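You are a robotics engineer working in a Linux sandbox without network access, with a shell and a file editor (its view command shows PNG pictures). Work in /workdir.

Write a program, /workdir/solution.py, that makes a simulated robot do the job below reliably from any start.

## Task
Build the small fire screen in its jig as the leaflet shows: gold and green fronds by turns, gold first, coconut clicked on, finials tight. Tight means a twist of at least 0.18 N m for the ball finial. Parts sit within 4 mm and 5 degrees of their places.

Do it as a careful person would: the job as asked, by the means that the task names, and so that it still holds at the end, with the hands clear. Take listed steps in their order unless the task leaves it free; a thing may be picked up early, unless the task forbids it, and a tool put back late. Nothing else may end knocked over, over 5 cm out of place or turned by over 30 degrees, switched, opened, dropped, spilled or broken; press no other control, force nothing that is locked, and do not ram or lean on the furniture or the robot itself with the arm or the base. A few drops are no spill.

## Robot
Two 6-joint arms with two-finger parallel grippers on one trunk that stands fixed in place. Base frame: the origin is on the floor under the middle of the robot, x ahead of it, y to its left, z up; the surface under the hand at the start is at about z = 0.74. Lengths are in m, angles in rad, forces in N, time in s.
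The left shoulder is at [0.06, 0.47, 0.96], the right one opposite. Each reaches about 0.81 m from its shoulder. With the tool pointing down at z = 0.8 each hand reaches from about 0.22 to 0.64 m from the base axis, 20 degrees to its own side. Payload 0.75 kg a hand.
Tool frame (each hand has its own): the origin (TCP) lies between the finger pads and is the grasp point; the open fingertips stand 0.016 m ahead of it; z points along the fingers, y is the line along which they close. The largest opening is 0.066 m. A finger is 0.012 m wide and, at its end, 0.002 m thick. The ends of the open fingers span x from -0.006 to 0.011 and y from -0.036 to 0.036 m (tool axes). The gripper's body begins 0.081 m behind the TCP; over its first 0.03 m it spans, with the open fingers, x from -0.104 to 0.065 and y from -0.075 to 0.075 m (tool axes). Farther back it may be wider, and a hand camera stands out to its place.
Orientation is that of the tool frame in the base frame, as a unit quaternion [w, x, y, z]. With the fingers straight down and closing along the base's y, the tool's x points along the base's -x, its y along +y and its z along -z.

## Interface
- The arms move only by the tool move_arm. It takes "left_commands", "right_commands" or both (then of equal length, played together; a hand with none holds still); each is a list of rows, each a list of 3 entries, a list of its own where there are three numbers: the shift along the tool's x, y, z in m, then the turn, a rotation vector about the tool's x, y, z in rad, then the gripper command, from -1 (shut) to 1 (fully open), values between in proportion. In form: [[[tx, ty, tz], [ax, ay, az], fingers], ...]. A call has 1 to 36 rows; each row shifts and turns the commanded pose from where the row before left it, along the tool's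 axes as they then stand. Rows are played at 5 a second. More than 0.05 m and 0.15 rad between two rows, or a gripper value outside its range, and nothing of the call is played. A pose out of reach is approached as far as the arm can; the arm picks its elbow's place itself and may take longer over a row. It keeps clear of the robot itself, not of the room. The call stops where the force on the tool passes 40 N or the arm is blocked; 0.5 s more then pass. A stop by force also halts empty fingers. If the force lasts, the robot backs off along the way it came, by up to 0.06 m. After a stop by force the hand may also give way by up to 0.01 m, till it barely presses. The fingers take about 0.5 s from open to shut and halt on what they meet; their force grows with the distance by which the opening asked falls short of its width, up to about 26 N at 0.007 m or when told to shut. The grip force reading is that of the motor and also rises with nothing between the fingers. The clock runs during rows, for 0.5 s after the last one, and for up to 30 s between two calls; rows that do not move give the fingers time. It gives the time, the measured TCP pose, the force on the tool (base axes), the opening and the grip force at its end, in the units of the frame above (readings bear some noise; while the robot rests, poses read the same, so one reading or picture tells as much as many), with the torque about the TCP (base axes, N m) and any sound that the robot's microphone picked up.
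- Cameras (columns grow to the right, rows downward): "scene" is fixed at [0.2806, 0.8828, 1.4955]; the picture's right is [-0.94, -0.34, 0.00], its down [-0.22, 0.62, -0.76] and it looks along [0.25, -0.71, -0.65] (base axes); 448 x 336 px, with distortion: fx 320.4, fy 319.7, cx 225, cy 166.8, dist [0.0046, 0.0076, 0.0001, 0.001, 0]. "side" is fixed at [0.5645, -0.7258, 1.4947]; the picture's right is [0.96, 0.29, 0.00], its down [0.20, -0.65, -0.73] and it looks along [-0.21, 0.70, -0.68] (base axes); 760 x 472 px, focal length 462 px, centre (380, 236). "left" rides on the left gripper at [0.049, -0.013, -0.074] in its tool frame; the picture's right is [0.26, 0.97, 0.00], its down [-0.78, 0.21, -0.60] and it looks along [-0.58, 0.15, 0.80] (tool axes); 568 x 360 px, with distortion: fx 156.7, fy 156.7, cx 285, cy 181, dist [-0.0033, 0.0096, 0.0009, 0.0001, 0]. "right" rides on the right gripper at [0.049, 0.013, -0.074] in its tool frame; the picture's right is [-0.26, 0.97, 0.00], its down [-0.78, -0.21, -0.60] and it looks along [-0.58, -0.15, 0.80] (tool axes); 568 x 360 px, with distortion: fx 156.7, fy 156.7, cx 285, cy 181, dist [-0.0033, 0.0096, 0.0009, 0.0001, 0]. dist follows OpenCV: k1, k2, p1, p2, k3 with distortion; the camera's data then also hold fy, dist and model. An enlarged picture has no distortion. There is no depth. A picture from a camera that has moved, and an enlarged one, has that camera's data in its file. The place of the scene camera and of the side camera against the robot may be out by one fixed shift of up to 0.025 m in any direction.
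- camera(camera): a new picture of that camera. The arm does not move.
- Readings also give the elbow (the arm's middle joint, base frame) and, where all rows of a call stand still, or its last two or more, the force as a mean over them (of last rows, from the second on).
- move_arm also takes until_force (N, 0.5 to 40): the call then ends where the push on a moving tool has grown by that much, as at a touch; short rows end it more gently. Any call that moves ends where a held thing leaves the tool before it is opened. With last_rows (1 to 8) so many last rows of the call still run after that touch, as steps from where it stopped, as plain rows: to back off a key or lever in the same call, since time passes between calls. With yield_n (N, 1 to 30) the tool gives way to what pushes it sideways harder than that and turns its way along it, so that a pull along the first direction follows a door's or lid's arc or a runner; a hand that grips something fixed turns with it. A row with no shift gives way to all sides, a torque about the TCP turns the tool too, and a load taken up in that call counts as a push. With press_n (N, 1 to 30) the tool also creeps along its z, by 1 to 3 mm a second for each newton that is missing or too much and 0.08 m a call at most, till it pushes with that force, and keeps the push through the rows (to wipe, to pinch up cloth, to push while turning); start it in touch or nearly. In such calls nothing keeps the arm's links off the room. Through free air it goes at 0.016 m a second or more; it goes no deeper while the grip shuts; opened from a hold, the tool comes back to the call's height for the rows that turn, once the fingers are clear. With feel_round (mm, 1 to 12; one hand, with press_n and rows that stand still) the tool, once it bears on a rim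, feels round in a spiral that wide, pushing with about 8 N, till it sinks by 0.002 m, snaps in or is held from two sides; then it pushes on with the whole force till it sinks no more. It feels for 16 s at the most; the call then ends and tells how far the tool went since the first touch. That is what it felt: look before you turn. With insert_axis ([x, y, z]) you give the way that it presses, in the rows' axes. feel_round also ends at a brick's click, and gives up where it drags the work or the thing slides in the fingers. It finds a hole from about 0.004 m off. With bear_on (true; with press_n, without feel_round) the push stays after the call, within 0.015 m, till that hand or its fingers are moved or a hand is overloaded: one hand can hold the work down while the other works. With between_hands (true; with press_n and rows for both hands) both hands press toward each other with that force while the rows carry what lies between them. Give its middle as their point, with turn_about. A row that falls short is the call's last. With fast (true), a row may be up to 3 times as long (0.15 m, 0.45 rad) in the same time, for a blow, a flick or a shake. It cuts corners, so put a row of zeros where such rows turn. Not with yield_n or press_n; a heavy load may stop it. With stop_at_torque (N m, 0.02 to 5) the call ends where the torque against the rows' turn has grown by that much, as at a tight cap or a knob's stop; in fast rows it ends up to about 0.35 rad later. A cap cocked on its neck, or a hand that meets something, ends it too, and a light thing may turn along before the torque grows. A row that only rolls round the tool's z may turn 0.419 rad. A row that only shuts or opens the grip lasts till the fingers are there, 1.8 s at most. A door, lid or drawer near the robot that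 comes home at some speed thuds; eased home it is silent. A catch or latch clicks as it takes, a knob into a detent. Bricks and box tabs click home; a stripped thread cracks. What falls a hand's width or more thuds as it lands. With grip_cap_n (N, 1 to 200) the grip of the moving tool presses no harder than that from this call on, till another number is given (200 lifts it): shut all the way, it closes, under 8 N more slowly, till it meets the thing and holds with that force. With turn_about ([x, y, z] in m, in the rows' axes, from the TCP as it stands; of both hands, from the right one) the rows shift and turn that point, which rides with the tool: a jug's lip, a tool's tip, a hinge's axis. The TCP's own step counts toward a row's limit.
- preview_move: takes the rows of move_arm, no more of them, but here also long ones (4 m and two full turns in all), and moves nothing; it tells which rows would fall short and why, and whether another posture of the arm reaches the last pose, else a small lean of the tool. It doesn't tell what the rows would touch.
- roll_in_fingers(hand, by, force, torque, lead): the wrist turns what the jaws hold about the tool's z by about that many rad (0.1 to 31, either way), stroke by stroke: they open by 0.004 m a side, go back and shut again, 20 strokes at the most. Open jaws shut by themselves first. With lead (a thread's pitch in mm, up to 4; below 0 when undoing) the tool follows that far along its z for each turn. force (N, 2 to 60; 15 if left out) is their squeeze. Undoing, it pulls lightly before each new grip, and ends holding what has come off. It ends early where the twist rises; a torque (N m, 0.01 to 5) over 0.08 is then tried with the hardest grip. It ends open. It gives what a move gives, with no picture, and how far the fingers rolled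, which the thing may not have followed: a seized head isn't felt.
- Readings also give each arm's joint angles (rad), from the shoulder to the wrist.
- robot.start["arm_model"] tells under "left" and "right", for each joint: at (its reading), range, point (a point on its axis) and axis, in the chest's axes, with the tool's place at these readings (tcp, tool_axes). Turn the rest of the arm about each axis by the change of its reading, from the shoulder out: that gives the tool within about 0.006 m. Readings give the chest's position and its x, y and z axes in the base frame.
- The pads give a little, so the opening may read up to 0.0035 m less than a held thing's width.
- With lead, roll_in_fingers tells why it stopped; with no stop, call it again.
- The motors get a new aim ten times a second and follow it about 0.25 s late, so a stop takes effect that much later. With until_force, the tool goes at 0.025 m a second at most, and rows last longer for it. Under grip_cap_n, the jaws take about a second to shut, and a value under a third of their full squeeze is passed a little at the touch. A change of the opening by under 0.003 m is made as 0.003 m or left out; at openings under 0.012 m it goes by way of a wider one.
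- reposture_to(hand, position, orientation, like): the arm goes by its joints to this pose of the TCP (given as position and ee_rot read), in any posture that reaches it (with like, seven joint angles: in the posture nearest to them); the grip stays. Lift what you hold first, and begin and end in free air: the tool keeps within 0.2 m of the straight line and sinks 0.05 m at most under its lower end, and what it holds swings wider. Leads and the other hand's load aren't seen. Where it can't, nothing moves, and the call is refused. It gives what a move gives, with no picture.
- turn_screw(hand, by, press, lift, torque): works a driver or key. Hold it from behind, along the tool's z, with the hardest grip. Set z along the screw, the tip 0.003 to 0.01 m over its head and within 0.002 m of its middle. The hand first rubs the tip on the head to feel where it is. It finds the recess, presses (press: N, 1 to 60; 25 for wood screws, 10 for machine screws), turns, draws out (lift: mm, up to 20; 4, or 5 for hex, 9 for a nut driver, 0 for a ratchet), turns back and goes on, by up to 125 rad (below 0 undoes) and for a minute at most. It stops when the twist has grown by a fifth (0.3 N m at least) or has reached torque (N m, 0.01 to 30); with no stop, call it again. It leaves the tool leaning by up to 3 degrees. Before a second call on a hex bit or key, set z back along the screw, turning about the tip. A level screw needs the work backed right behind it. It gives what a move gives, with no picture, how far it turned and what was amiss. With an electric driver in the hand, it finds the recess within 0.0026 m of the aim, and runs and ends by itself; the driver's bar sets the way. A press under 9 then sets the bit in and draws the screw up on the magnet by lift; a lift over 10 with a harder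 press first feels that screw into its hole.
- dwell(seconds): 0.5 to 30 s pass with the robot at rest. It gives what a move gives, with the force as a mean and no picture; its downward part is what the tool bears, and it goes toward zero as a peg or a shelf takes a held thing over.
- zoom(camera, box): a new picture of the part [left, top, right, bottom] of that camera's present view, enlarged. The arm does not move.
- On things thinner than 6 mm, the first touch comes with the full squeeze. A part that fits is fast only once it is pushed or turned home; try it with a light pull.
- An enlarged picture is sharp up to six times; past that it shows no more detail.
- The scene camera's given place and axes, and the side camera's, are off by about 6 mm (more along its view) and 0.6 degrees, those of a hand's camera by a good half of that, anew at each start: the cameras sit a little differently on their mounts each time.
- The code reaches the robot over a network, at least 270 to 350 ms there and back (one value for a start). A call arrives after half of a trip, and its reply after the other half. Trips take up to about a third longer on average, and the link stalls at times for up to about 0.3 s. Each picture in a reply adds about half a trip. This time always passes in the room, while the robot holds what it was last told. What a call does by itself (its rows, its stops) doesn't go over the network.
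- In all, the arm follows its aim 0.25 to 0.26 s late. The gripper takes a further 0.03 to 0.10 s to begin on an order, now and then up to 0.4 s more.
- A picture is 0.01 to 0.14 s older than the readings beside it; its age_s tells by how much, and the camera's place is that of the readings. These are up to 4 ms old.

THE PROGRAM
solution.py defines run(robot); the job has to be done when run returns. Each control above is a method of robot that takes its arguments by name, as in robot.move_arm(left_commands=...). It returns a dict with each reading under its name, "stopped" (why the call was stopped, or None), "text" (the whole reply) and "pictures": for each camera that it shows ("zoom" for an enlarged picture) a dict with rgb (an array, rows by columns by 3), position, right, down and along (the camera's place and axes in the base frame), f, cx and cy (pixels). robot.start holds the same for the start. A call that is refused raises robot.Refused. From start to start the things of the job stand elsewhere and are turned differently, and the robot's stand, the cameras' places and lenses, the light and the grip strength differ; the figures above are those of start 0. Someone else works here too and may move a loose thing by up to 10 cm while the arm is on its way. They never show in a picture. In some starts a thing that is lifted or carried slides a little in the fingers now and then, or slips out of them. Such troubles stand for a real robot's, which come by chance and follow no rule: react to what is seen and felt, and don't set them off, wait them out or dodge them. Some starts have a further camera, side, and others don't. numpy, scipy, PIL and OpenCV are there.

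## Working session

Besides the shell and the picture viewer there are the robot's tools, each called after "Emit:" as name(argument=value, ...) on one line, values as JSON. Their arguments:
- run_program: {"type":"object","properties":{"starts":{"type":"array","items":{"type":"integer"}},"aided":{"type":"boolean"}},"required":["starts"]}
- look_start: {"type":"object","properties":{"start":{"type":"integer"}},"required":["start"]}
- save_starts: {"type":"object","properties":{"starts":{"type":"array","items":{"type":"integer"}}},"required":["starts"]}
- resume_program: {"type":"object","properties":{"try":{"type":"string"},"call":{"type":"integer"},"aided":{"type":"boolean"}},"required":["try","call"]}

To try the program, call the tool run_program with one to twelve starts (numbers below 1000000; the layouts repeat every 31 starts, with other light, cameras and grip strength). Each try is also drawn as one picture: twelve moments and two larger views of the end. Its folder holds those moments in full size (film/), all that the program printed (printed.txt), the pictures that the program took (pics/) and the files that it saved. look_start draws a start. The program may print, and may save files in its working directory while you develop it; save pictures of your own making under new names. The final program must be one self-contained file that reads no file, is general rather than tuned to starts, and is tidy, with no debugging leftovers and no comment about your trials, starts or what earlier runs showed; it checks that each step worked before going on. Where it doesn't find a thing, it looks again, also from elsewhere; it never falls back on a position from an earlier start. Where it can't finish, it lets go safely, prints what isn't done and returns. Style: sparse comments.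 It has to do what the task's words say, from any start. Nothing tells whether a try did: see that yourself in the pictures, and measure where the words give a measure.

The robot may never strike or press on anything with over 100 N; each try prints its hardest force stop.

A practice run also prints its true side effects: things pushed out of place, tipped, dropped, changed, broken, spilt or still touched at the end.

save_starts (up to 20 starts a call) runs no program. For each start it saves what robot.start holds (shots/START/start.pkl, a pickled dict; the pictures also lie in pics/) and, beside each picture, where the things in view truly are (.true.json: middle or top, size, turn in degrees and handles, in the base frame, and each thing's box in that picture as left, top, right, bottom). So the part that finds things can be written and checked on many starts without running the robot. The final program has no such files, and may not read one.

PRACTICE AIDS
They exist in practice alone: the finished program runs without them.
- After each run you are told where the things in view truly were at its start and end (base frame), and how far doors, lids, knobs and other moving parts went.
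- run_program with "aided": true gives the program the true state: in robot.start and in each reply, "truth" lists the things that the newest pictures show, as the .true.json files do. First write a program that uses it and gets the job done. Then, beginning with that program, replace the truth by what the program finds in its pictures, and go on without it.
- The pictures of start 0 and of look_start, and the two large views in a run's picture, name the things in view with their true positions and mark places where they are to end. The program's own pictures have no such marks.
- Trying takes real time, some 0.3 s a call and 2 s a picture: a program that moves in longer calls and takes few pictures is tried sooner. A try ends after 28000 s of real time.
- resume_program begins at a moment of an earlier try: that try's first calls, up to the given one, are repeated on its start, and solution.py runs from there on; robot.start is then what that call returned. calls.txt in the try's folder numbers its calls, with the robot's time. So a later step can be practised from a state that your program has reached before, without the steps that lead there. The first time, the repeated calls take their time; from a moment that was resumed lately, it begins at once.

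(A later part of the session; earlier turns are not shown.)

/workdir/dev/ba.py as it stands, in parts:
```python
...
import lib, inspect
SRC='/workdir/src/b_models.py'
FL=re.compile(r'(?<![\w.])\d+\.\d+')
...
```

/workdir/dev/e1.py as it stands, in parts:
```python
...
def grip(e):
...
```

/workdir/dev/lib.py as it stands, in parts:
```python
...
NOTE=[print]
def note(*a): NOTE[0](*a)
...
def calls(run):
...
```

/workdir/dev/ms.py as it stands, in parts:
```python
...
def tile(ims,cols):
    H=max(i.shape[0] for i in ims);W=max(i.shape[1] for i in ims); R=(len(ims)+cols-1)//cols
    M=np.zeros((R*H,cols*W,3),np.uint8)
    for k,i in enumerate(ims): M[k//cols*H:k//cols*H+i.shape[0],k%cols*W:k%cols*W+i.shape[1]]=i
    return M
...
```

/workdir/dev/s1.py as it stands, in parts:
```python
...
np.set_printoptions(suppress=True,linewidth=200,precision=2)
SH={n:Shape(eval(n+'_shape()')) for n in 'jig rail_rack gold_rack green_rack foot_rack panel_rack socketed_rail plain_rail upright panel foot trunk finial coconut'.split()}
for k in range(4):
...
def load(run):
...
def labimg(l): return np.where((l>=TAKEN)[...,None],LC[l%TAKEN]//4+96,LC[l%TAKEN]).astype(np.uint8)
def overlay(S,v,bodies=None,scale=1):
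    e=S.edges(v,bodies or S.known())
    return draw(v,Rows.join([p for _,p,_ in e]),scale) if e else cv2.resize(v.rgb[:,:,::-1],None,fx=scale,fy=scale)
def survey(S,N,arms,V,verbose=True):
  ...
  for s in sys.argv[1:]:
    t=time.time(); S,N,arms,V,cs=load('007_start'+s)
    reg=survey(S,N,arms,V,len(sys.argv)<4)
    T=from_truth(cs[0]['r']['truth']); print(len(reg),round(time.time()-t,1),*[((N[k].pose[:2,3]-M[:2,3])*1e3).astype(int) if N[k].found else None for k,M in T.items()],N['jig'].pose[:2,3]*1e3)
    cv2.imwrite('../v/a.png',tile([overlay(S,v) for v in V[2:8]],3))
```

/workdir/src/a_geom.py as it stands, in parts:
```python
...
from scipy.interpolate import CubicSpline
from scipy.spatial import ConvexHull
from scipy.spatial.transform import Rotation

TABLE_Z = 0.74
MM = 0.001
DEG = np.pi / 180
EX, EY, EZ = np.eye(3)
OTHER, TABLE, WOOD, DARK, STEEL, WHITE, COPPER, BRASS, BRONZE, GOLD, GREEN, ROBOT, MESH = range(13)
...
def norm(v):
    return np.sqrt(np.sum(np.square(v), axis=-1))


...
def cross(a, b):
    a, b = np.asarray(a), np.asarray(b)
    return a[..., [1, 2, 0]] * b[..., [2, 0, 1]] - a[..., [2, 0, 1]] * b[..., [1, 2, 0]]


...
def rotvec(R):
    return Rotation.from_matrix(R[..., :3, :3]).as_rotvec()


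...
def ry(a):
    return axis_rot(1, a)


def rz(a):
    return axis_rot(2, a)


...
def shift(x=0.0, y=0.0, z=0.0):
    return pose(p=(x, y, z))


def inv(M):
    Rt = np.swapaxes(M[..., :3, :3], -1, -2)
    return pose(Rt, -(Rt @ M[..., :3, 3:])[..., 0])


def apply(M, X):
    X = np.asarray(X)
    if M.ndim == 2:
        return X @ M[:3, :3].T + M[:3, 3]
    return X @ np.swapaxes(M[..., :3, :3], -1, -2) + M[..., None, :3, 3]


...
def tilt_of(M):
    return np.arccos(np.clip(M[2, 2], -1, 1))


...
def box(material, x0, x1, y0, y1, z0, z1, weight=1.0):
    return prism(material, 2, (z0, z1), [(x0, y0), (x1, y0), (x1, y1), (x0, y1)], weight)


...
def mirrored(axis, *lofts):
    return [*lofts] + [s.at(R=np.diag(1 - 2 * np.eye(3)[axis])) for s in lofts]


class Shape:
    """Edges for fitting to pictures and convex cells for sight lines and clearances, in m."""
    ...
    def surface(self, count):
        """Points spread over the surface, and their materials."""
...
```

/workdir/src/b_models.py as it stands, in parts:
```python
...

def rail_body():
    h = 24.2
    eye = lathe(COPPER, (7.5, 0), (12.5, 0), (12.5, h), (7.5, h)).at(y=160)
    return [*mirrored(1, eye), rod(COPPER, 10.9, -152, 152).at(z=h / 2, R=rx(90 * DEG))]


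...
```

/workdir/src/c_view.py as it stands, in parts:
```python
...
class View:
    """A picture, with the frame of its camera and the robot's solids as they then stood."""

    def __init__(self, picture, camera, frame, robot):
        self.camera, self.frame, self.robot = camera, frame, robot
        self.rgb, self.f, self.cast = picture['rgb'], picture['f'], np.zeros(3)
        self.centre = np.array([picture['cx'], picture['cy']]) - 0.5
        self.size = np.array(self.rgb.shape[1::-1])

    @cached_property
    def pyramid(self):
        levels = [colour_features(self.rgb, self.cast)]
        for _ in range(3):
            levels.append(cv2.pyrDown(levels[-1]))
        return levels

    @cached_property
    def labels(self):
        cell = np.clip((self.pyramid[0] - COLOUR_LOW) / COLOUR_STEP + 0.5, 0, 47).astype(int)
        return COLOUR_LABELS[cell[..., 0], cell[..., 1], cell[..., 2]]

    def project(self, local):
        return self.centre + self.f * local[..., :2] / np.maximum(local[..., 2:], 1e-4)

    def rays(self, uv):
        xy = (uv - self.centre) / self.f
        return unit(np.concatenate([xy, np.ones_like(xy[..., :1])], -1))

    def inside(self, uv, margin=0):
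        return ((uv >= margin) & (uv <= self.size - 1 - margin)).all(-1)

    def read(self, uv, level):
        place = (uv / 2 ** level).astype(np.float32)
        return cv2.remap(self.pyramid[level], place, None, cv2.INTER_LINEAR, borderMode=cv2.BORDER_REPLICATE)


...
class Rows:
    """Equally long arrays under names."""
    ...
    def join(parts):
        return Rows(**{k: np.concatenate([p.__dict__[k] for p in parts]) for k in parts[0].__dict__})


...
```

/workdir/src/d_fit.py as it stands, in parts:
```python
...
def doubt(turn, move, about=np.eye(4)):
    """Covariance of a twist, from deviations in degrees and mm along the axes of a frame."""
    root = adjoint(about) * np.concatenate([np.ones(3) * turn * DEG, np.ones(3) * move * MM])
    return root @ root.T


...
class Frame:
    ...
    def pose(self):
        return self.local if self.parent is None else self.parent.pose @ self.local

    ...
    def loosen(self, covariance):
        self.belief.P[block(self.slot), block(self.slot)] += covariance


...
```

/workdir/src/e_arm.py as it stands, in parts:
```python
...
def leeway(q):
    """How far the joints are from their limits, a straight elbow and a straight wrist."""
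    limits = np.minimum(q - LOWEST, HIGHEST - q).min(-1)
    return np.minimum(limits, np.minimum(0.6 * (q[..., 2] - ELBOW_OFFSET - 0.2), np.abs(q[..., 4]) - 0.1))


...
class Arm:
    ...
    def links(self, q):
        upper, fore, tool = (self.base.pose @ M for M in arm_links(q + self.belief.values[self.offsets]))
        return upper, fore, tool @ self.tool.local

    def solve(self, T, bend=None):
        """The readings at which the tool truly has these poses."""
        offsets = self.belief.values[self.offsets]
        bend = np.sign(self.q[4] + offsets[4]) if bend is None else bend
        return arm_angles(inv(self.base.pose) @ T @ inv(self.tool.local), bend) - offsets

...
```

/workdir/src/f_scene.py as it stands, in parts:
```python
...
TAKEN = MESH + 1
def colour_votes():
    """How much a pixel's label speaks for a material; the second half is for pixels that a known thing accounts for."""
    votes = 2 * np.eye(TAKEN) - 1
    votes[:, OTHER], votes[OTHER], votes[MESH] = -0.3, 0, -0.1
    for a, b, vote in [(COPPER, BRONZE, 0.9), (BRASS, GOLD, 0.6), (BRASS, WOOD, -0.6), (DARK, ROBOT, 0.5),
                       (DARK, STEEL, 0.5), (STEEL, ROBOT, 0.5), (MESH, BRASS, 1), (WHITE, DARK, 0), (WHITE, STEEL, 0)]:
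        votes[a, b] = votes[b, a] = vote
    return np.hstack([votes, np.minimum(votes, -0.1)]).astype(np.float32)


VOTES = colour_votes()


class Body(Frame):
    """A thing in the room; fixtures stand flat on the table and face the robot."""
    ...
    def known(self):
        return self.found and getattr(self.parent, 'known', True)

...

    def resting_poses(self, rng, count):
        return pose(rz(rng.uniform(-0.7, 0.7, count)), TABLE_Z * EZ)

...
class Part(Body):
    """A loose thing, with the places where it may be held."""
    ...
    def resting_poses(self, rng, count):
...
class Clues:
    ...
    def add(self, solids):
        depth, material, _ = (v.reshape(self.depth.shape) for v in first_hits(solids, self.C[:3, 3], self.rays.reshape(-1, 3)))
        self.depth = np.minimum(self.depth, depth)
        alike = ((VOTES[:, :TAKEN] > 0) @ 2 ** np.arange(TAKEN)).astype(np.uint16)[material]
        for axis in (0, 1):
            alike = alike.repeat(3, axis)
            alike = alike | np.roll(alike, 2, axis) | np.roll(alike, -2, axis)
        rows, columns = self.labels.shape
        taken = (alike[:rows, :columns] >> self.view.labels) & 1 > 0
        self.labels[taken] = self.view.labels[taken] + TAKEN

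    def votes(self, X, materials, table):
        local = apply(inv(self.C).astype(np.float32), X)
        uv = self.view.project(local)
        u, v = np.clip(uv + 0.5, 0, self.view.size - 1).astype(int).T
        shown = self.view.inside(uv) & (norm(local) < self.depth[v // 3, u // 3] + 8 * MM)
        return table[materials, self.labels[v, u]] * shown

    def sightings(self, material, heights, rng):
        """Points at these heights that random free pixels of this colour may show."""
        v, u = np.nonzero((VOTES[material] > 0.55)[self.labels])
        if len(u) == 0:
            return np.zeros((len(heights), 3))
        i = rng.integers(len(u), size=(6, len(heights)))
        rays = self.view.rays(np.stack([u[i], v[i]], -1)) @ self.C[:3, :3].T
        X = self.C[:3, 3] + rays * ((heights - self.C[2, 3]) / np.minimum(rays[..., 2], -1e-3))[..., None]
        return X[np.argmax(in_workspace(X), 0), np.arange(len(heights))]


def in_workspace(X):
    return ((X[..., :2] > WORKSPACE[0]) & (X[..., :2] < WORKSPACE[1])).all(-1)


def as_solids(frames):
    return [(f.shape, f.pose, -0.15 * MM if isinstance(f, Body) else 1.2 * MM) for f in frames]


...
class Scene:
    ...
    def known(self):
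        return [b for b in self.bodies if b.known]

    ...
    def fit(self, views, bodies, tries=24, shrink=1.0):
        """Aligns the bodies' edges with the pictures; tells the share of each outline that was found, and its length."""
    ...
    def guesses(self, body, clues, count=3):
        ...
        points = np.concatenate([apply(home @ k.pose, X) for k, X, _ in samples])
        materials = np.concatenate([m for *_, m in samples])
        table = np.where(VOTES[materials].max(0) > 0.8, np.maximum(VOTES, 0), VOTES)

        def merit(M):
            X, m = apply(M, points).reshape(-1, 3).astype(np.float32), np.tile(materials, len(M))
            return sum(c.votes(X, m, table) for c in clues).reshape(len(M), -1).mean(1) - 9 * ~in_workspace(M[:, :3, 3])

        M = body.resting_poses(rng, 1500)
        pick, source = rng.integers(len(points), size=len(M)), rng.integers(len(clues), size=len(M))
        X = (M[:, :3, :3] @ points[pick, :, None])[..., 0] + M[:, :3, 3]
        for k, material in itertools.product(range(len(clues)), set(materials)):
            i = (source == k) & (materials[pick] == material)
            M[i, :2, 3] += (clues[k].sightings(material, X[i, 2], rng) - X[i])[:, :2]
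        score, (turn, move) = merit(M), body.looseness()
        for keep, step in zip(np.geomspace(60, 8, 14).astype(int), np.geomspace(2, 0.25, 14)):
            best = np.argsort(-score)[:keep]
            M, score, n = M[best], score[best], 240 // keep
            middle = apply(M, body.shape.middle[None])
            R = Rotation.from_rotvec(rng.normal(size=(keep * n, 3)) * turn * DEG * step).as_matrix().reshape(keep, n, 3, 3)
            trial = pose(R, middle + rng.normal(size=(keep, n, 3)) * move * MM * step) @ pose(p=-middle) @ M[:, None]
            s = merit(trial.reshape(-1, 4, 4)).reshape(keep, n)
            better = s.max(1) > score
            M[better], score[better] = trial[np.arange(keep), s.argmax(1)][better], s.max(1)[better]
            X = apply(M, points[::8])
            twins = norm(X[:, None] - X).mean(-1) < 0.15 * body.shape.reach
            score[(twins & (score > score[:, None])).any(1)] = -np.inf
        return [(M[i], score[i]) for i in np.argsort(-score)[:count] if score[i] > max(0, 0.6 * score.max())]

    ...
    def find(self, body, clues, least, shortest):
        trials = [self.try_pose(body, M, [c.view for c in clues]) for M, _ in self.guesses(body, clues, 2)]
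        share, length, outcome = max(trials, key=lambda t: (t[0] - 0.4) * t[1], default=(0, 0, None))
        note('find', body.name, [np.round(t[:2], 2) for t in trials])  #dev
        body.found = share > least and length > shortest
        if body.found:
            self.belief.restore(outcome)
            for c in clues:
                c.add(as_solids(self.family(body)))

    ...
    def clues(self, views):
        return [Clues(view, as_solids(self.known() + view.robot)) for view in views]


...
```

```bash
cd /workdir; python - <<'EOF'
s=open('src/f_scene.py').read()
a=s.index('        i = rng.integers(len(u), size=(6'); b=s.index('def in_workspace')
s=s[:a]+'''        i = rng.integers(len(u), size=len(heights))
        rays = self.view.rays(np.stack([u[i], v[i]], -1)) @ self.C[:3, :3].T
        return self.C[:3, 3] + rays * (heights[:, None] - self.C[2, 3]) / np.minimum(rays[:, 2:], -1e-3)


'''+s[b:]
a=s.index('        M = body.resting_poses(rng, 1500)'); b=s.index('        score, (turn, move)')
s=s[:a]+'''        M = body.resting_poses(rng, 3000).repeat(8, 0)
        pick, source = rng.integers(len(points), size=len(M)), rng.integers(len(clues), size=len(M))
        X = (M[:, :3, :3] @ points[pick, :, None])[..., 0] + M[:, :3, 3]
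        spots = X.copy()
        for k, material in itertools.product(range(len(clues)), set(materials)):
            i = (source == k) & (materials[pick] == material)
            spots[i] = clues[k].sightings(material, X[i, 2], rng)
        M[:, :2, 3] += (spots - X)[:, :2]
        chance = np.maximum(sum(c.votes(spots, materials[pick], table) for c in clues) * in_workspace(spots), 0.01) ** 3
        M = M[rng.choice(len(M), 1500, replace=False, p=chance / chance.sum())]
'''+s[b:]
s=s.replace("np.round(t[:2], 2) for t in trials]","np.round(t[:2], 2) for t in trials], self.scores").replace("        return [(M[i], score[i])","        self.scores = [(round(float(score[i]), 1), (M[i, :3, 3] * 1e3).astype(int).tolist()) for i in np.argsort(-score)[:count]]  #dev\n        return [(M[i], score[i])")
open('src/f_scene.py','w').write(s)
EOF
cd dev; cat > s3.py <<'EOF'
from s1 import *
ims=[]
for s in sys.argv[1:]:
    S,N,arms,V,cs=load('007_start'+s); survey(S,N,arms,V,0); t=time.time(); clues=S.clues(V); L=[]; NOTE[0]=lambda *a:L.append(a)
    for n in 'trunk foot foot finial finial coconut'.split():
        b=Part(S.belief,n,SH[n]); S.bodies.append(b); S.find(b,clues,.5,60)
        tr=[np.array(t['centre']) for t in cs[0]['r']['truth'] if n in t['name']]; e=min([norm(c-b.middle)*1e3 for c in tr]+[99*bool(tr)]); a=L[-1]
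        if not b.found or e>10 or max(x[0] for x in a[2])<.7 or (not tr and tilt_of(b.pose)>.3): print(s,*a[1:2],*a[2],a[3],b.middle*1e3,round(tilt_of(b.pose)/DEG),round(e,1))
    pickle.dump(([(v.rgb,v.f,v.centre,v.frame.pose) for v in V],N['jig'].pose),open(f'/tmp/v{s}.pkl','wb'))
cv2.imwrite('../v/a.png',tile([labimg(c.labels)[:250] for c in clues[:4]],2))
EOF
rm -f ../v/*; python s3.py 31 32 33 34 35 36 37 38 39 40 41 42 | grep -v "^    "
```

```text
31 coconut [  0.33 316.  ] [  0.31 308.  ] [(3.2, [719, 119, 790]), (3.2, [720, 115, 787])] [ 0. -0. 13.] 0 0
32 coconut [  0.19 336.  ] [  0.58 312.  ] [(1.9, [834, -23, 792]), (1.4, [330, -364, 756])] [ 322.48 -357.16  750.3 ] 139 0
33 trunk [   0.85 1236.  ] [   0.59 1120.  ] [(4.8, [558, 31, 759]), (3.9, [551, 25, 759])] [486.41   0.72 761.45] 90 10.1
33 coconut [  0.42 352.  ] [  0.4 364. ] [(4.9, [763, -43, 786]), (4.9, [762, -20, 788])] [ 0. -0. 13.] 0 0
34 coconut [  0.41 380.  ] [  0.33 376.  ] [(2.3, [713, 150, 785]), (2.2, [704, 160, 788])] [ 0. -0. 13.] 0 0
35 coconut [  0.24 352.  ] [  0.26 360.  ] [(2.9, [791, 102, 791]), (2.9, [793, 116, 787])] [ 0. -0. 13.] 0 0
36 foot [0. 0.] [(0.0, [355, 543, 734]), (0.0, [355, 478, 724])] [ 0. -0. 47.] 0 99
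36 coconut [  0.32 348.  ] [  0.3 324. ] [(5.3, [743, 123, 787]), (5.1, [747, 133, 786])] [ 0. -0. 13.] 0 0
37 coconut [  0.34 368.  ] [  0.36 356.  ] [(4.9, [749, -5, 785]), (4.7, [759, -2, 780])] [ 0. -0. 13.] 0 0
38 coconut [  0.82 320.  ] [  0.7 320. ] [(0.9, [296, -245, 761]), (0.8, [294, -247, 761])] [ 299.1  -244.21  747.5 ] 172 0
39 coconut [  0.79 320.  ] [  0.85 284.  ] [(2.4, [315, -246, 762]), (2.4, [316, -243, 762])] [ 316.42 -242.36  748.76] 173 0
40 trunk [   0.84 1316.  ] [   0.8 1080. ] [(5.6, [555, 356, 757]), (3.7, [546, 360, 769])] [519.06 418.54 761.05] 90 11.3
40 foot [   0.84 1340.  ] [   0.84 1324.  ] [(4.2, [527, -293, 736]), (4.1, [525, -292, 737])] [ 527.01 -295.22  785.08] 1 10.0
40 coconut [  0.3 352. ] [  0.36 344.  ] [(3.5, [733, 199, 787]), (3.2, [746, 193, 781])] [ 0. -0. 13.] 0 0
41 coconut [  0.38 232.  ] [  0.25 260.  ] [(4.4, [778, 124, 779]), (4.4, [768, 121, 786])] [ 0. -0. 13.] 0 0
42 coconut [  0.61 400.  ] [  0.82 360.  ] [(3.3, [339, -240, 761]), (3.2, [339, -246, 761])] [ 341.42 -244.49  748.32] 171 0
```

View /workdir/v/a.png

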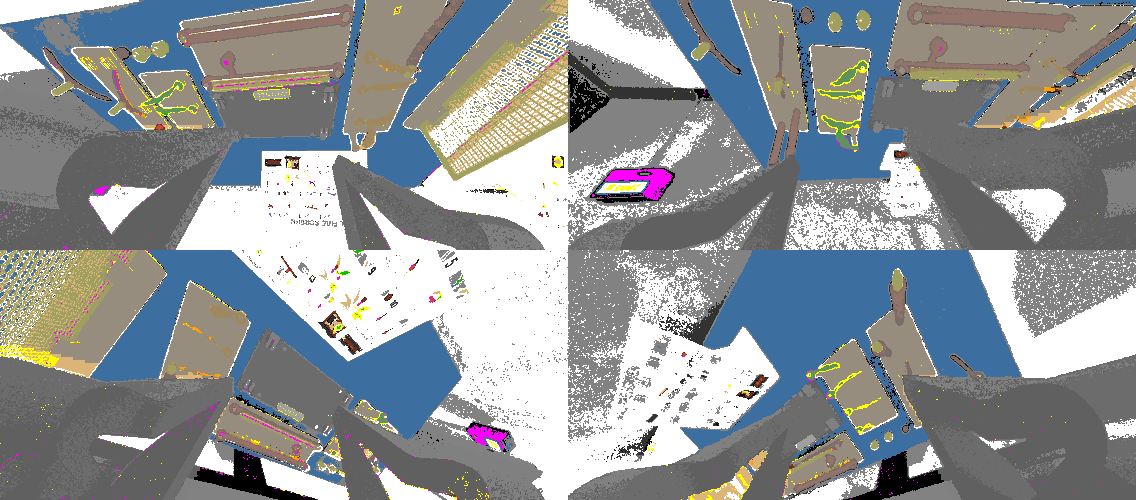

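```bash
cd /workdir/dev; rm -f ../v/*; cat > s4.py <<'EOF'
from lib import *
ims=[]
for s in (0,1,2,3,5,6,12,13):
    cs=calls(f'005_start{s}'); n=[int(l.split()[2]) for l in open(f'../runs/005_start{s}/log.txt') if 'finials' in l][0]
    im=cv2.imread([c for c in cs if c['n']==n][0]['file']); ims.append(cv2.resize(im,(456,283),interpolation=cv2.INTER_AREA))
cv2.imwrite('../v/a.png',tile(ims,4))
ims=[]
for s in (31,32,33,37,40,41):
    V,J=pickle.load(open(f'/tmp/v{s}.pkl','rb')); st=[]
    for rgb,f,c,C in V:
        a=np.arange(-1.0,.85,.003); b=np.arange(1.05,.05,-.003); X=np.stack(np.broadcast_arrays(b[:,None],-a[None],.74),-1); l=apply(inv(C),X); u=(c+f*l[...,:2]/np.maximum(l[...,2:],1e-3)).astype(np.float32)
        im=cv2.remap(rgb[:,:,::-1].astype(np.float32),u[...,0],u[...,1],cv2.INTER_LINEAR,borderValue=(np.nan,)*3)
        if f<160: im[(u[...,1]>135)&((abs(u[...,0]-290)>40)|(u[...,1]>250))]=np.nan
        st.append(im)
    im=np.nan_to_num(np.nanmedian(st,0)).astype(np.uint8)
    for g in np.arange(-10,11)*.1: im[::4,int((g+1.0)/.003)%len(a)]=255; im[int((1.05-g)/.003)%len(b) if g>.06 else 0,::4]=255
    ims.append(im)
cv2.imwrite('../v/b.png',tile(ims,2))
EOF
python s4.py 2>/dev/null
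```

```text
(no output)
```

View /workdir/v/a.png

```text
The path /workdir/v/a.png does not exist. Please provide a valid path.
```

View /workdir/v/b.png

```text
The path /workdir/v/b.png does not exist. Please provide a valid path.
```

```bash
cd /workdir/dev; sed -i "s/if 'finials' in l\]\[0\]/if 'finials' in l and ' pic ' in l]\n    if not n: continue\n    n=n[0]/" s4.py; python s4.py 2>&1 | tail -3; ls ../v
```

```text
/workdir/dev/s4.py:17: RuntimeWarning: All-NaN slice encountered
  im=np.nan_to_num(np.nanmedian(st,0)).astype(np.uint8)
a.png
b.png
```

View /workdir/v/a.png

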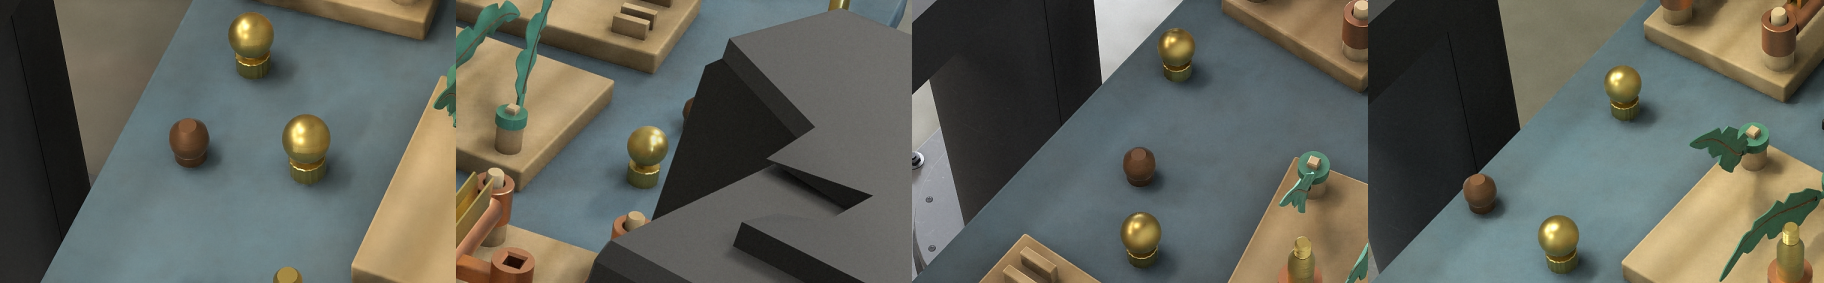

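View /workdir/v/b.png

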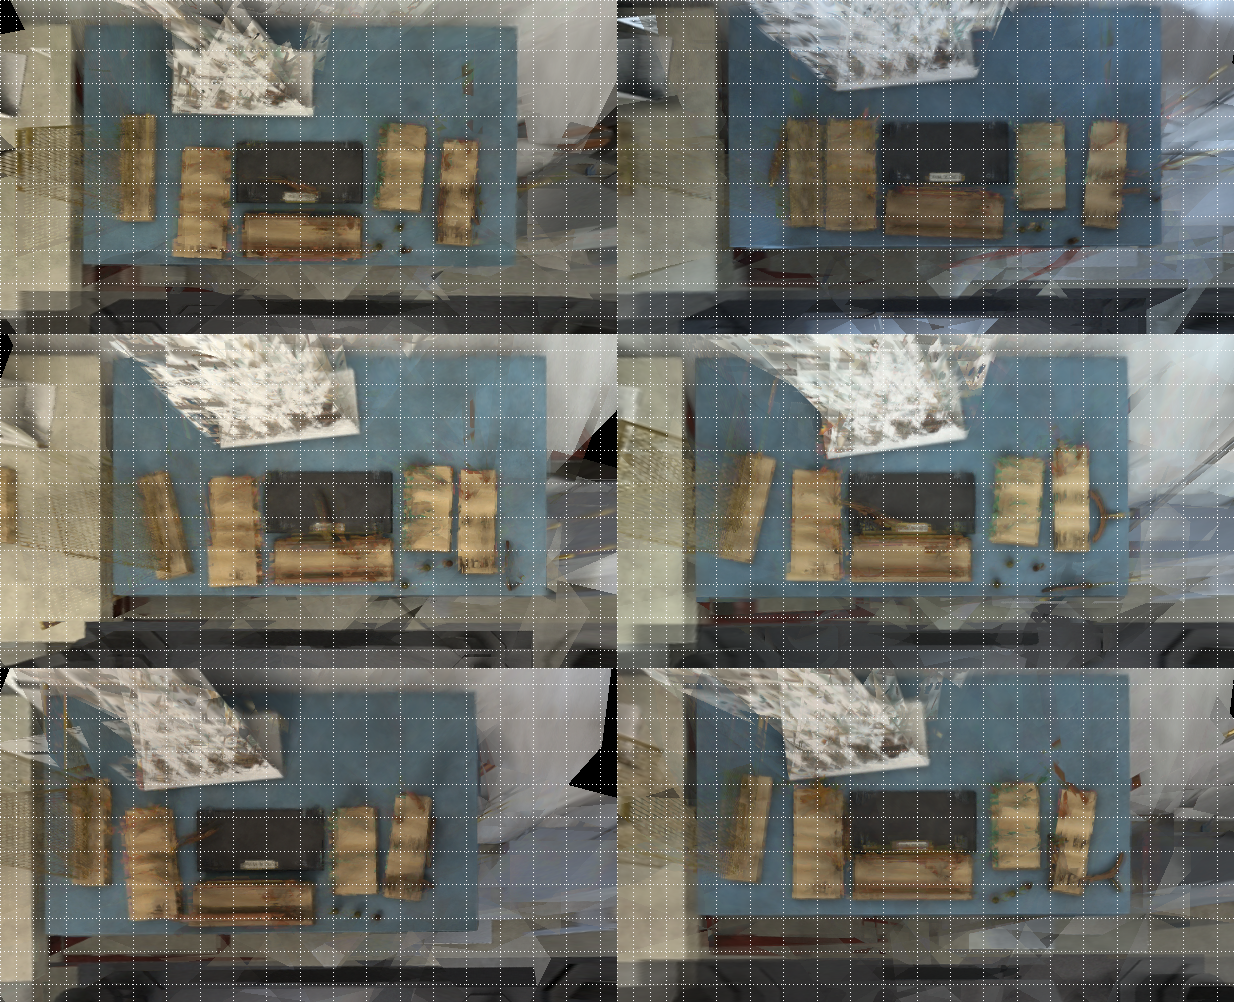

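```bash
cd /workdir; python - <<'EOF'
s=open('src/b_models.py').read()
s=s.replace('''def rail_body():''','''def easel_shape():
    sheet = box(WHITE, 0, 2, -210, 210, 0, 297, weight=0.4).at(z=3, R=ry(35 * DEG))
    apron = [box(TABLE, -30, 0, -240, 240, -1, 0, 0), *mirrored(1, box(TABLE, 0, 120, 210, 250, -1, 0, 0))]
    return [sheet, *apron]


def rail_body():''')
open('src/b_models.py','w').write(s)
s=open('src/f_scene.py').read()
s=s.replace("(WHITE, STEEL, 0)]","(WHITE, STEEL, 0.7)]")
s=s.replace("        alike = ((VOTES[:, :TAKEN] > 0) @ 2 ** np.arange(TAKEN)).astype(np.uint16)[material]\n","        alike = SHOWN_AS[material]\n")
s=s.replace("VOTES = colour_votes()\n","VOTES = colour_votes()\nSHOWN_AS = (((VOTES[:, :TAKEN] > 0) | (np.arange(TAKEN) == WHITE)[:, None]) @ 2 ** np.arange(TAKEN)).astype(np.uint16)\n")
open('src/f_scene.py','w').write(s)
s=open('dev/s1.py').read()
s=s.replace("'jig rail_rack gold","'easel jig rail_rack gold")
open('dev/s1.py','w').write(s)
EOF
cd dev; cat > s5.py <<'EOF'
from s1 import *
for s in sys.argv[1:]:
    S,N,arms,V,cs=load('007_start'+s); survey(S,N,arms,V,0); clues=S.clues(V); NOTE[0]=print
    b=Body(S.belief,'easel',SH['easel']); S.bodies.append(b); S.find(b,clues,.1,60)
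    b.loosen(doubt((0,4,1),(5,5,4))); print(S.fit(V,[b],60)[b], b.pose[:3,3]*1e3,Rotation.from_matrix(b.pose[:3,:3]).as_euler('ZYX')/DEG)
cv2.imwrite('../v/a.png',tile([overlay(S,v,[b])[:250] for v in V[:4]],2))
EOF
rm -f ../v/*; python s5.py 31 32 33 39 40 | grep -v "^    "
```

```text
find easel [array([   0.43, 3401.29]), array([   0.23, 3545.08])] [(7.6, [710, 282, 739]), (7.3, [706, 164, 739])]
(np.float64(0.5902840340841963), np.float64(3415.863560531706)) [708.47 289.79 741.55] [-0.78 -4.03 -0.01]
find easel [array([   0.32, 3304.21]), array([   0.36, 3220.25])] [(8.8, [801, 86, 740]), (8.2, [793, 182, 739])]
(np.float64(0.5491018268078969), np.float64(3253.1849627925067)) [796.47 132.5  740.72] [ 5.82 -4.24 -0.02]
find easel [array([   0.44, 3568.75]), array([   0.24, 3717.5 ])] [(8.6, [728, 124, 739]), (8.3, [741, 9, 740])]
(np.float64(0.5880713662890418), np.float64(3580.1538410170588)) [726.48 130.03 741.01] [ 6.14 -3.9  -0.  ]
find easel [array([   0.48, 3052.  ]), array([   0.26, 3224.38])] [(7.0, [720, 274, 739]), (6.9, [730, 156, 740])]
(np.float64(0.5508905852417303), np.int64(3144)) [718.93 279.95 739.43] [ 4.84 -4.62 -0.01]
find easel [array([   0.5, 3204. ]), array([   0.42, 3188.  ])] [(8.1, [701, 356, 739]), (7.3, [703, 404, 740])]
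(np.float64(0.6401550588501642), np.float64(3284.4810443949073)) [700.64 356.86 740.9 ] [ 5.59 -4.46 -0.01]
```

View /workdir/v/a.png

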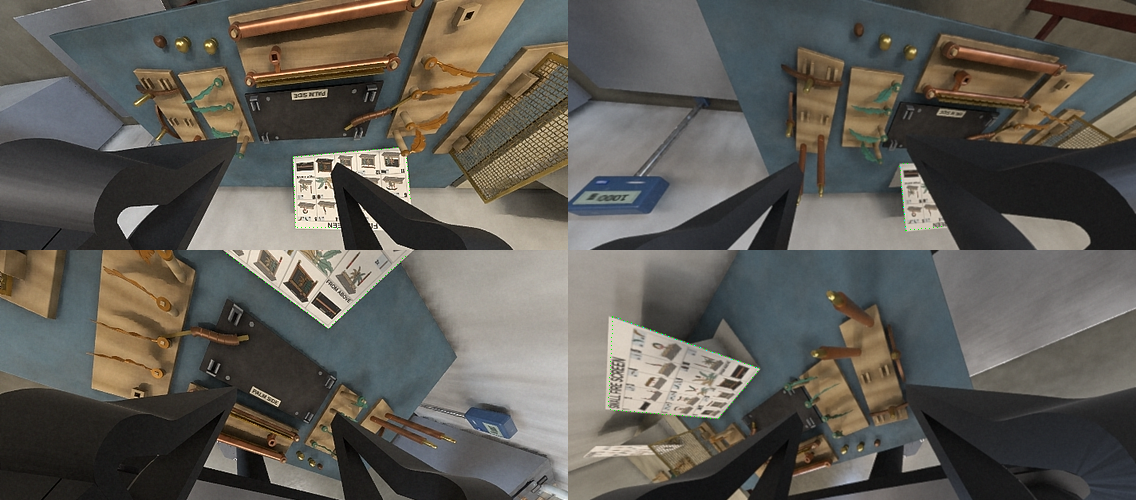

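```bash
cd /workdir; python - <<'EOF'
s=open('src/b_models.py').read()
s=s.replace("R=ry(35 * DEG)","R=ry(30.5 * DEG)").replace("box(TABLE, 0, 120, 210, 250, -1, 0, 0)","box(TABLE, -30, 150, 212, 290, -1, 0, 0)").replace("box(TABLE, -30, 0, -240, 240, -1, 0, 0)","box(TABLE, -30, 0, -212, 212, -1, 0, 0)")
s=s.replace('''def rail_body():''','''def room_shape():
    table, stand = box(TABLE, 150, 1500, -1500, 1500, 500, 740), box(ROBOT, -500, 200, -800, 800, 500, 840)
    return [table, stand, box(OTHER, 940, 1500, -1500, 1500, 500, 2000), box(ROBOT, -500, 110, -90, 90, 500, 2000)]


def rail_body():''')
open('src/b_models.py','w').write(s)
s=open('src/a_geom.py').read()
s=s.replace("from scipy.spatial import ConvexHull\n","from scipy.sparse.csgraph import dijkstra\nfrom scipy.spatial import ConvexHull\nfrom scipy.spatial.distance import cdist\n")
s=s.rstrip()+'''

    def balls(self, excess):
        """Centres and radii of a few balls that cover the surface and stand out by at most excess(centre)."""
        X, rng = self.surface(1200)[0], np.random.default_rng(0)
        centres = np.concatenate([X[::3], (X + X[np.argsort(cdist(X, X), 1)[np.arange(len(X)), rng.integers(150, size=len(X))]]) / 2])
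        radii = excess(centres) - self.distance(centres, 0.01)
        covers, chosen = cdist(centres, X) < radii[:, None], []
        while covers.any():
            chosen.append(covers.sum(1).argmax())
            covers = covers[:, ~covers[chosen[-1]]]
        return centres[chosen], radii[chosen]
'''
open('src/a_geom.py','w').write(s)

s=open('src/f_scene.py').read()
s=s.replace('''    def resting_poses(self, rng, count):
        faces =''','''    @cached_property
    def balls(self):
        return self.shape.balls(lambda X: 9 * MM if self.shape.half[2] > 0.1 < self.shape.half[0] else 3 * MM)

    @cached_property
    def grasps(self):
        """Tool poses in the part's frame: all ways of coming at each hold."""
        tables, pitches = [], pose(ry(np.arange(0, 360, 12) * DEG))
        for frame, width, azimuths, depths, cost in self.holds:
            for depth in depths:
                G = (frame @ pose(rz(np.array(azimuths) * DEG)))[:, None] @ pitches @ shift(-3 * MM, 0, -depth * MM)
                G = G.reshape(-1, 4, 4)
                same = np.ones(len(G))
                tables.append(Rows(pose=G, width=same * width * MM, point=np.outer(same, frame[:3, 3]),
                                   cost=same * (cost + 0.04 * abs(depth - depths[0]))))
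        return Rows.join(tables)

    def resting_poses(self, rng, count):
        faces =''')
open('src/f_scene.py','w').write(s)
EOF
cat > src/g_plan.py <<'EOF'
# ---------------------------------------------------------------- planning

BACK_OFF = 45 * MM
PIVOT_TORQUE = 0.08  # N m that the pads bear about the closing line
ROOM = Shape(room_shape())
FINGER_BALLS = FINGERS[0].balls(lambda X: 2.8 * MM - 0.08 * X[:, 2])
PALM_BALLS = PALM.balls(lambda X: 9 * MM + 0.1 * np.maximum(-0.11 - X[:, 2], 0))
PAD_POINTS = np.array([(2.5 + 0.07 * z + s * (10 - 0.27 * z), 0.092 * (15.5 - z), z)
                       for z in (15, 11, 6, 0, -7, -15, -25, -36, -48) for s in np.linspace(-1, 1, 5)]) * MM


class Trouble(Exception):
    """A move could not be planned or did not work out."""


def opening_for(width):
    return np.maximum(width + 11 * MM, 17 * MM)


def hand_balls(opening):
    """Balls round hands of these openings, in the tool's frame."""
    finger = FINGER_BALLS[0] + np.multiply.outer(opening, EY / 2)[..., None, :]
    palm = np.broadcast_to(PALM_BALLS[0], finger.shape[:-2] + PALM_BALLS[0].shape)
    return np.concatenate([finger, finger * (1, -1, 1), palm], -2), np.concatenate([FINGER_BALLS[1]] * 2 + [PALM_BALLS[1]])


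def arm_balls(upper, fore):
    line = np.linspace(0.04, FOREARM, 7)[:, None] * EZ
    return np.concatenate([apply(upper, line[3:]), apply(fore, line)], -2), np.full(11, 0.05)


def gap(solids, X, radii, limit):
    """Least clearance, up to limit, of each set of balls along the first axis."""
    flat, radii = X.reshape(-1, 3), np.broadcast_to(radii, X.shape[:-1]).ravel()
    least, pad = radii + limit, radii.max() + limit
    low, high = flat.min(0) - pad, flat.max(0) + pad
    for shape, M, _ in solids:
        middle, half = apply(M, shape.middle), np.abs(M[:3, :3]) @ shape.half
        if (middle - half < high).all() and (middle + half > low).all():
            i = np.flatnonzero((flat[:, 2] - least < middle[2] + half[2]) & (np.abs(flat[:, 1] - middle[1]) < half[1] + least))
            least[i] = shape.distance(apply(inv(M), flat[i]), least[i])
    return (least - radii).reshape(len(X), -1).min(1)


def crowding(clearance):
    return np.where(clearance > -0.8 * MM, 3 * np.exp(-clearance / (2.5 * MM)), np.inf)


class Station:
    """What it costs each grip to take or leave a part at each of some poses; clearances are checked on demand."""

    def __init__(self, planner, part, grips, poses, way, solids):
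        self.planner, self.part, self.grips, self.poses, self.way, self.solids = planner, part, grips, poses, way, solids
        shape = len(grips), len(poses)
        self.cost, self.q, self.checked = np.full(shape, np.inf), np.zeros(shape + (6,)), np.zeros(shape, bool)
        wrists = np.swapaxes(apply(poses, grips.pose[:, :3, 3] - HAND * grips.pose[:, :3, 2]), 0, 1)
        for k, arm in enumerate(planner.arms):
            g, i = np.nonzero((grips.arm == k)[:, None] & (norm(wrists - arm.shoulder) < 0.61) & (wrists[..., 2] > TABLE_Z + 0.07))
            T = poses[i] @ grips.pose[g]
            lever = (poses[i, :3, :3] @ (part.balance - grips.point[g])[..., None])[..., 0]
            strain = (part.weight * np.sum(cross(lever, EZ) * T[:, :3, 1], 1) / PIVOT_TORQUE) ** 2
            for bend in (1, -1):
                q = arm.solve(T, bend)
                j = np.flatnonzero(leeway(q) > 0.04)
                others = arm.solve(self.sweep(T[j])[:, 3:], bend)
                free, swing = np.minimum(leeway(q[j]), leeway(others).min(1)), np.abs(others - q[j, None]).max((1, 2))
                cost = 3 * np.exp(-free / 0.12) + swing ** 2 + 3 * strain[j] + 0.05 * np.abs(q[j][:, [3, 5]]).sum(1) + (bend < 0)
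                better = (free > 0.04) & (swing < 1.3) & (cost < self.cost[g[j], i[j]])
                j = j[better]
                self.cost[g[j], i[j]], self.q[g[j], i[j]] = cost[better], q[j]

    def sweep(self, T):
        """Tool poses: at the part, three on the way back from it, then along the part's way."""
        backs = [T @ shift(z=-k * BACK_OFF) for k in (0, 0.25, 0.6, 1)]
        return np.stack(backs + [pose(p=step) @ T for step in self.way], 1)

    def check(self, g, i):
        """Adds the cost of tight clearances; true if the first entry already had it."""
        done, new = self.checked[g[0], i[0]], np.unique(np.stack([g, i])[:, ~self.checked[g, i]], axis=1)
        if not done:
            g, i = new
            grips, shape = self.grips[g], self.part.shape
            T, (X, radii) = self.sweep(self.poses[i] @ grips.pose), hand_balls(opening_for(grips.width))
            clear = gap(self.solids, apply(T, X[:, None]), radii, 0.012)
            for k, arm in enumerate(self.planner.arms):
                j = grips.arm == k
                if j.any():
                    clear[j] = np.minimum(clear[j], gap(self.solids, *arm_balls(*arm.links(self.q[g[j], i[j]])[:2]), 0.012))
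            itself, pads = [(shape, np.eye(4), 0)], PAD_POINTS + np.outer(grips.width, EY / 2)[:, None]
            own = gap(itself, apply(self.sweep(grips.pose)[:, :4], X[:, None]), radii, 0.003)
            pinch = gap(itself, apply(grips.pose, np.concatenate([pads, pads * (1, -1, 1)], 1)), 0, 0.001)
            self.cost[g, i] += crowding(clear) + np.where(grips.taken, 0, np.where(pinch > -0.7 * MM, crowding(own) - 0.9, np.inf))
            self.checked[g, i] = True
        return done

    def best(self, g):
        return g, self.cost[g].argmin(-1)

    def variety(self, count):
        """Some good grips that differ from each other."""
        bias = self.grips.cost + 1.5 * np.log(self.planner.rng.random(len(self.grips)))
        for _ in range(25):
            total = bias + self.cost.min(1)
            g, i = self.best(np.argsort(total)[:min(count, np.isfinite(total).sum())])
            new = ~self.checked[g, i]
            if not new.any():
                break
            self.check(g[new], i[new])
        return g[self.checked[g, i] & np.isfinite(self.cost[g, i])]


class Leg:
    """One grip on a part, from where it is taken to where it is left."""

    def __init__(self, kind, source, g, goal, h, i):
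        self.kind, self.grip, self.arm = kind, goal.grips[h], goal.planner.arms[goal.grips.arm[h]]
        self.q_from, self.way_out = source.q[g], source.way
        self.q_to, self.target, self.way_in = goal.q[h, i], goal.poses[i], goal.way


def upward(height):
    return np.outer(np.linspace(0, height, int(height / 0.03) + 2)[1:], EZ)


class Planner:
    def __init__(self, scene, arms):
        self.scene, self.arms, self.rng = scene, arms, scene.rng

    def solids(self, *left_out):
        return as_solids([b for b in self.scene.known() if b not in left_out]) + [(ROOM, np.eye(4), 0)]

    def grips(self, part):
        """The part's grasps for either arm; for a held part, the first is the grip that it is in."""
        tables = [Rows(**vars(part.grasps), arm=np.full(len(part.grasps), k), taken=np.zeros(len(part.grasps), bool))
                  for k in range(2)]
        grips = Rows.join([tables[0][:1]] + tables)
        for k, arm in enumerate(self.arms):
            if arm.held is part:
                grips.pose[0], grips.width[0], grips.arm[0], grips.taken[0] = inv(part.local), arm.grip.width, k, True
                grips.point[0], grips.cost[0] = apply(inv(part.local) @ inv(arm.grip.pose), arm.grip.point), 0
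        return grips

    def way_out(self, part):
        """Shifts that lift a part clear; one that lies under something is first drawn sideways."""
        if part.parent is not self.scene.ground:
            return upward(part.sunk + 12 * MM)
        X, solids = apply(part.pose, part.shape.surface(300)[0]), self.solids(part)
        sideways = [0 * EZ] + [rz(a) @ EX * d for d in (0.015, 0.03, 0.05, 0.08) for a in np.arange(12) * np.pi / 6]
        ways = np.array([[*np.linspace(h * EZ, h * EZ + s, 5), *np.linspace(h * EZ + s, 0.07 * EZ + s, 7)[1:]]
                         for s in sideways for h in (0.004, 0.012, 0.024)])
        if gap(solids, X + ways[0][:, None], 0, 0.004).min() > 2 * MM:
            return upward(0.03)
        clear = gap(solids, X[::2] + ways.reshape(-1, 1, 3), 0, 0.004).reshape(len(ways), -1)
        return ways[np.argmin(np.sum((0.004 - clear) ** 2, 1) + 3e-4 * norm(ways[:, -1, :2]))][::2]

    def free_poses(self, part, keep_clear, count=120):
        """Resting poses on open stretches of the table and the jig."""
        jig, rng = self.scene.jig, self.rng
        M = part.resting_poses(rng, 4000)
        M = M[part.rests_well(M)]
        M[:, :2, 3] = jig.pose[:2, 3] + rng.uniform((-0.25, -0.6), (0.12, 0.6), (len(M), 2)) - apply(M, part.shape.middle[None])[:, 0, :2]
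        X = apply(M, part.shape.surface(40)[0])
        local = apply(inv(jig.pose), X)
        on_jig = (np.abs(local[..., :2]) < (0.08, 0.14)).all((1, 2))
        on_table = ((local[..., 0] > -0.25) & (np.abs(local[..., 1]) < 0.6)).all(1)
        drop = TABLE_Z + 10 * MM * on_jig - (M[:, 2, :3] @ part.shape.corners.T).min(1) - M[:, 2, 3]
        M[:, 2, 3] += drop
        X[..., 2] += drop[:, None]
        others = self.solids(part, jig)[:-1] + keep_clear
        clear = np.minimum(gap(others, X, 0, 0.02), np.where(on_jig, 1, gap(as_solids([jig]), X, 0, 0.02)))
        return M[on_table & (clear > 0.015)][:count]

    def meeting_poses(self, part, count=500):
        middle = self.rng.uniform((0.25, -0.15, 0.95), (0.45, 0.2, 1.2), (count, 3))
        return pose(Rotation.random(count, self.rng).as_matrix(), middle) @ pose(p=-part.balance)

    def hands_apart(self, givers, takers):
        """Cost of each pair of grips for being on the part at the same time."""
        X, radii = hand_balls(opening_for(takers.width))
        X = apply(np.stack([takers.pose @ shift(z=-k * BACK_OFF) for k in (0, 0.4, 1)], 1), X[:, None])
        clear = []
        for G, opening in zip(givers.pose, opening_for(givers.width)):
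            hands = [(shape, G @ shift(y=side * opening / 2, z=-back), 0)
                     for shape, side in zip(FINGERS + [PALM], (1, -1, 0)) for back in (0, 0.6 * BACK_OFF)]
            clear.append(gap(hands, X, radii, 0.03))
        return crowding((np.array(clear) - 4 * MM) / 2.5)

    def relay(self, kind, source, goal, a, b, poses):
        """The cheapest two legs by way of one of the poses: handed over there, or laid down and taken anew."""
        grips = source.grips
        if min(len(a), len(b), len(poses)) == 0:
            return np.inf, []
        middle = Station(self, source.part, grips[np.concatenate([a, b])], poses, upward(0.025), source.solids)
        pair = (grips.cost + source.cost.min(1))[a, None] + (grips.cost + goal.cost.min(1))[b]
        if kind == 'hand over':
            pair += np.where(grips.arm[a, None] == grips.arm[b], np.inf, self.hands_apart(grips[a], grips[b]))
        for _ in range(30):
            total = pair[..., None] + middle.cost[:len(a), None] + middle.cost[len(a):]
            flat = total.reshape(-1, len(poses))
            i = np.argsort(flat.min(0))[:25]
            g, h = np.unravel_index(flat[:, i].argmin(0), pair.shape)
            if np.isinf(total[g[0], h[0], i[0]]):
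                break
            if middle.check(g, i) & middle.check(h + len(a), i):
                first = Leg(kind, source, source.best(a[g[0]]), middle, g[0], i[0])
                second = Leg('fit', middle, (h[0] + len(a), i[0]), goal, *goal.best(b[h[0]]))
                if kind != 'hand over' or self.arms_apart(first, second):
                    return total[g[0], h[0], i[0]] + 2, [first, second]
                middle.cost[g[0], i[0]] = np.inf
        return np.inf, []

    def arms_apart(self, first, second):
        giver, taker = first.arm.links(first.q_to), second.arm.links(second.q_from)
        return all(gap([(LINK, one[1], 0), (PALM, one[2], 0)], *arm_balls(other[0][None], other[1][None]), 0.05) > 0.04
                   for one, other in ((giver, taker), (taker, giver)))

    def legs(self, part, targets, depth, shun=(), aside=None):
        """How to bring a part to one of the target poses; with aside, only out of the way of those solids."""
        grips, solids = self.grips(part), self.solids(part)
        for G in shun:
            D = inv(G) @ grips.pose[1:]
            grips.cost[1:] += 3 * np.exp(-norm(rotvec(D)) / 0.4 - norm(D[:, :3, 3]) / 0.02)
        held = grips.taken[0]
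        source = Station(self, part, grips, part.pose[None], upward(0.01) if held else self.way_out(part), solids)
        if held:
            source.cost[:, 0], source.checked[:] = np.where(grips.taken, 0, np.inf), True
        goal, plans = Station(self, part, grips, targets, upward(depth + 10 * MM), solids), [(np.inf, [])]
        for _ in range(0 if aside else 40):
            total = grips.cost + source.cost.min(1) + goal.cost.min(1)
            g = np.argsort(total)[:min(50, np.isfinite(total).sum())]
            if len(g) == 0:
                break
            if source.check(*source.best(g)) & goal.check(*goal.best(g)):
                plans.append((total[g[0]], [Leg('fit', source, source.best(g[0]), goal, *goal.best(g[0]))]))
                break
        if plans[-1][0] > 7:
            a, b = source.variety(60), goal.variety(60)
            spots = self.free_poses(part, aside or [])
            plans.append(self.relay('lay down', source, goal, a, b, spots))
            if not aside:
                plans.append(self.relay('hand over', source, goal, a, b, self.meeting_poses(part)))
            if np.isinf([cost for cost, _ in plans]).all() and (aside or len(b)):
                plans.append(self.relay('lay down', source, source, a, a, spots))
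            note('relay', len(a), len(b), len(spots))  #dev
        self.cost, legs = min(plans, key=lambda plan: plan[0])
        note('plan', part.name, np.array([c for c, _ in plans[1:]]), [describe(leg) for leg in legs])  #dev
        if not legs:
            raise Trouble(f'no grip brings the {part.name} to its place')
        return legs

    def route(self, arm, goal, opening):
        """Corners of a clear path in joint space; the wrist straightens only in free air, as a move of its own."""
        other = self.arms[1 - self.arms.index(arm)]
        solids = self.solids(arm.held) + as_solids(other.solids)
        X, radii = hand_balls(opening)
        carried = len(X)
        if arm.held:
            X, radii = np.concatenate([X, apply(arm.held.local, arm.held.balls[0])]), np.concatenate([radii, arm.held.balls[1]])

        def clearance(q):
            upper, fore, tool = arm.links(q)
            Y, (limbs, thickness) = apply(tool, X), arm_balls(upper, fore)
            clear = gap(solids, np.concatenate([Y, limbs], 1), np.concatenate([radii, thickness]), 0.02)
            own = np.concatenate([apply(inv(upper), Y), apply(inv(fore), Y[:, carried:])], 1)
            return np.minimum(clear, gap([(LINK, np.eye(4), 0)], own, 0, 0.02))

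        def sweep(a, b):
            return norm(apply(arm.links(a)[2], X[::6]) - apply(arm.links(b)[2], X[::6])).max(-1)

        def passable(q):
            wanted = np.min([c - 1.5 * MM + 0.08 * sweep(q, end) for c, end in zip(tight, ends)], 0)
            return clearance(q) > np.minimum(wanted, 0.016)

        def open_edge(a, b):
            line = np.linspace(a, b, 5)
            line = np.linspace(a, b, int(4 * sweep(line[1:], line[:-1]).max() / 0.015) + 4)[1:-1]
            return passable(line[1::5]).all() and passable(line).all()

        ends = np.array([arm.q, goal])
        tight, rng = clearance(ends), self.rng
        if arm.q[4] * goal[4] > 0 and open_edge(*ends):
            return list(ends)
        for count in (24, 60, 120):
            side = rng.integers(2, size=count)
            moves = rng.uniform((-0.7, -0.5, 0), (0.3, 0.5, 1), (count, 3)) * rng.uniform(0.03, 0.3, (count, 1))
            side[:8], moves[:8] = [0, 1] * 4, np.outer(np.repeat([0.03, 0.07, 0.13, 0.22], 2), EZ)
            raised = arm.solve(pose(p=moves) @ arm.links(ends[side])[2], np.sign(ends[side, 4]))
            mix = rng.random((count, 1)) + 0.25 * rng.normal(size=(count, 6))
            between = mix * ends[0] + (1 - mix) * ends[1] + rng.normal(size=(count, 6)) * count / 200
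            between[:, 1:3] += rng.uniform((-0.9, 0), (-0.1, 0.6), (count, 2))
            flips = between[:count // 3 * (arm.q[4] * goal[4] < 0)] * (1, 1, 1, 1, 0, 1)
            nodes = np.concatenate([raised, between] + [flips + (0, 0, 0, 0, bend, 0) for bend in (0.25, -0.25)])
            nodes = np.concatenate([ends, nodes[(leeway(nodes) > 0.03) & passable(nodes)]])
            change = np.abs(nodes[:, None] - nodes)
            length = norm(change * (2, 2, 2, 1, 1, 0.7)) + 0.2
            length[(np.outer(nodes[:, 4], nodes[:, 4]) < 0) & (np.delete(change, 4, -1).max(-1) > 0)] = np.inf
            cleared = set()
            for _ in range(3 * count):
                distance, before = dijkstra(length, indices=1, return_predecessors=True)
                if np.isinf(distance[0]):
                    break
                path = [0]
                while path[-1] != 1:
                    path.append(before[path[-1]])
                for i, j in zip(path, path[1:]):
                    if (i, j) not in cleared and not open_edge(nodes[i], nodes[j]):
                        length[i, j] = length[j, i] = np.inf
                        length[[i, j]] += 0.15
                        break
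                    cleared.add((i, j))
                else:
                    return list(nodes[path])
        raise Trouble(f'no clear path for the {arm.name} arm')
EOF
```

```text
(no output)
```

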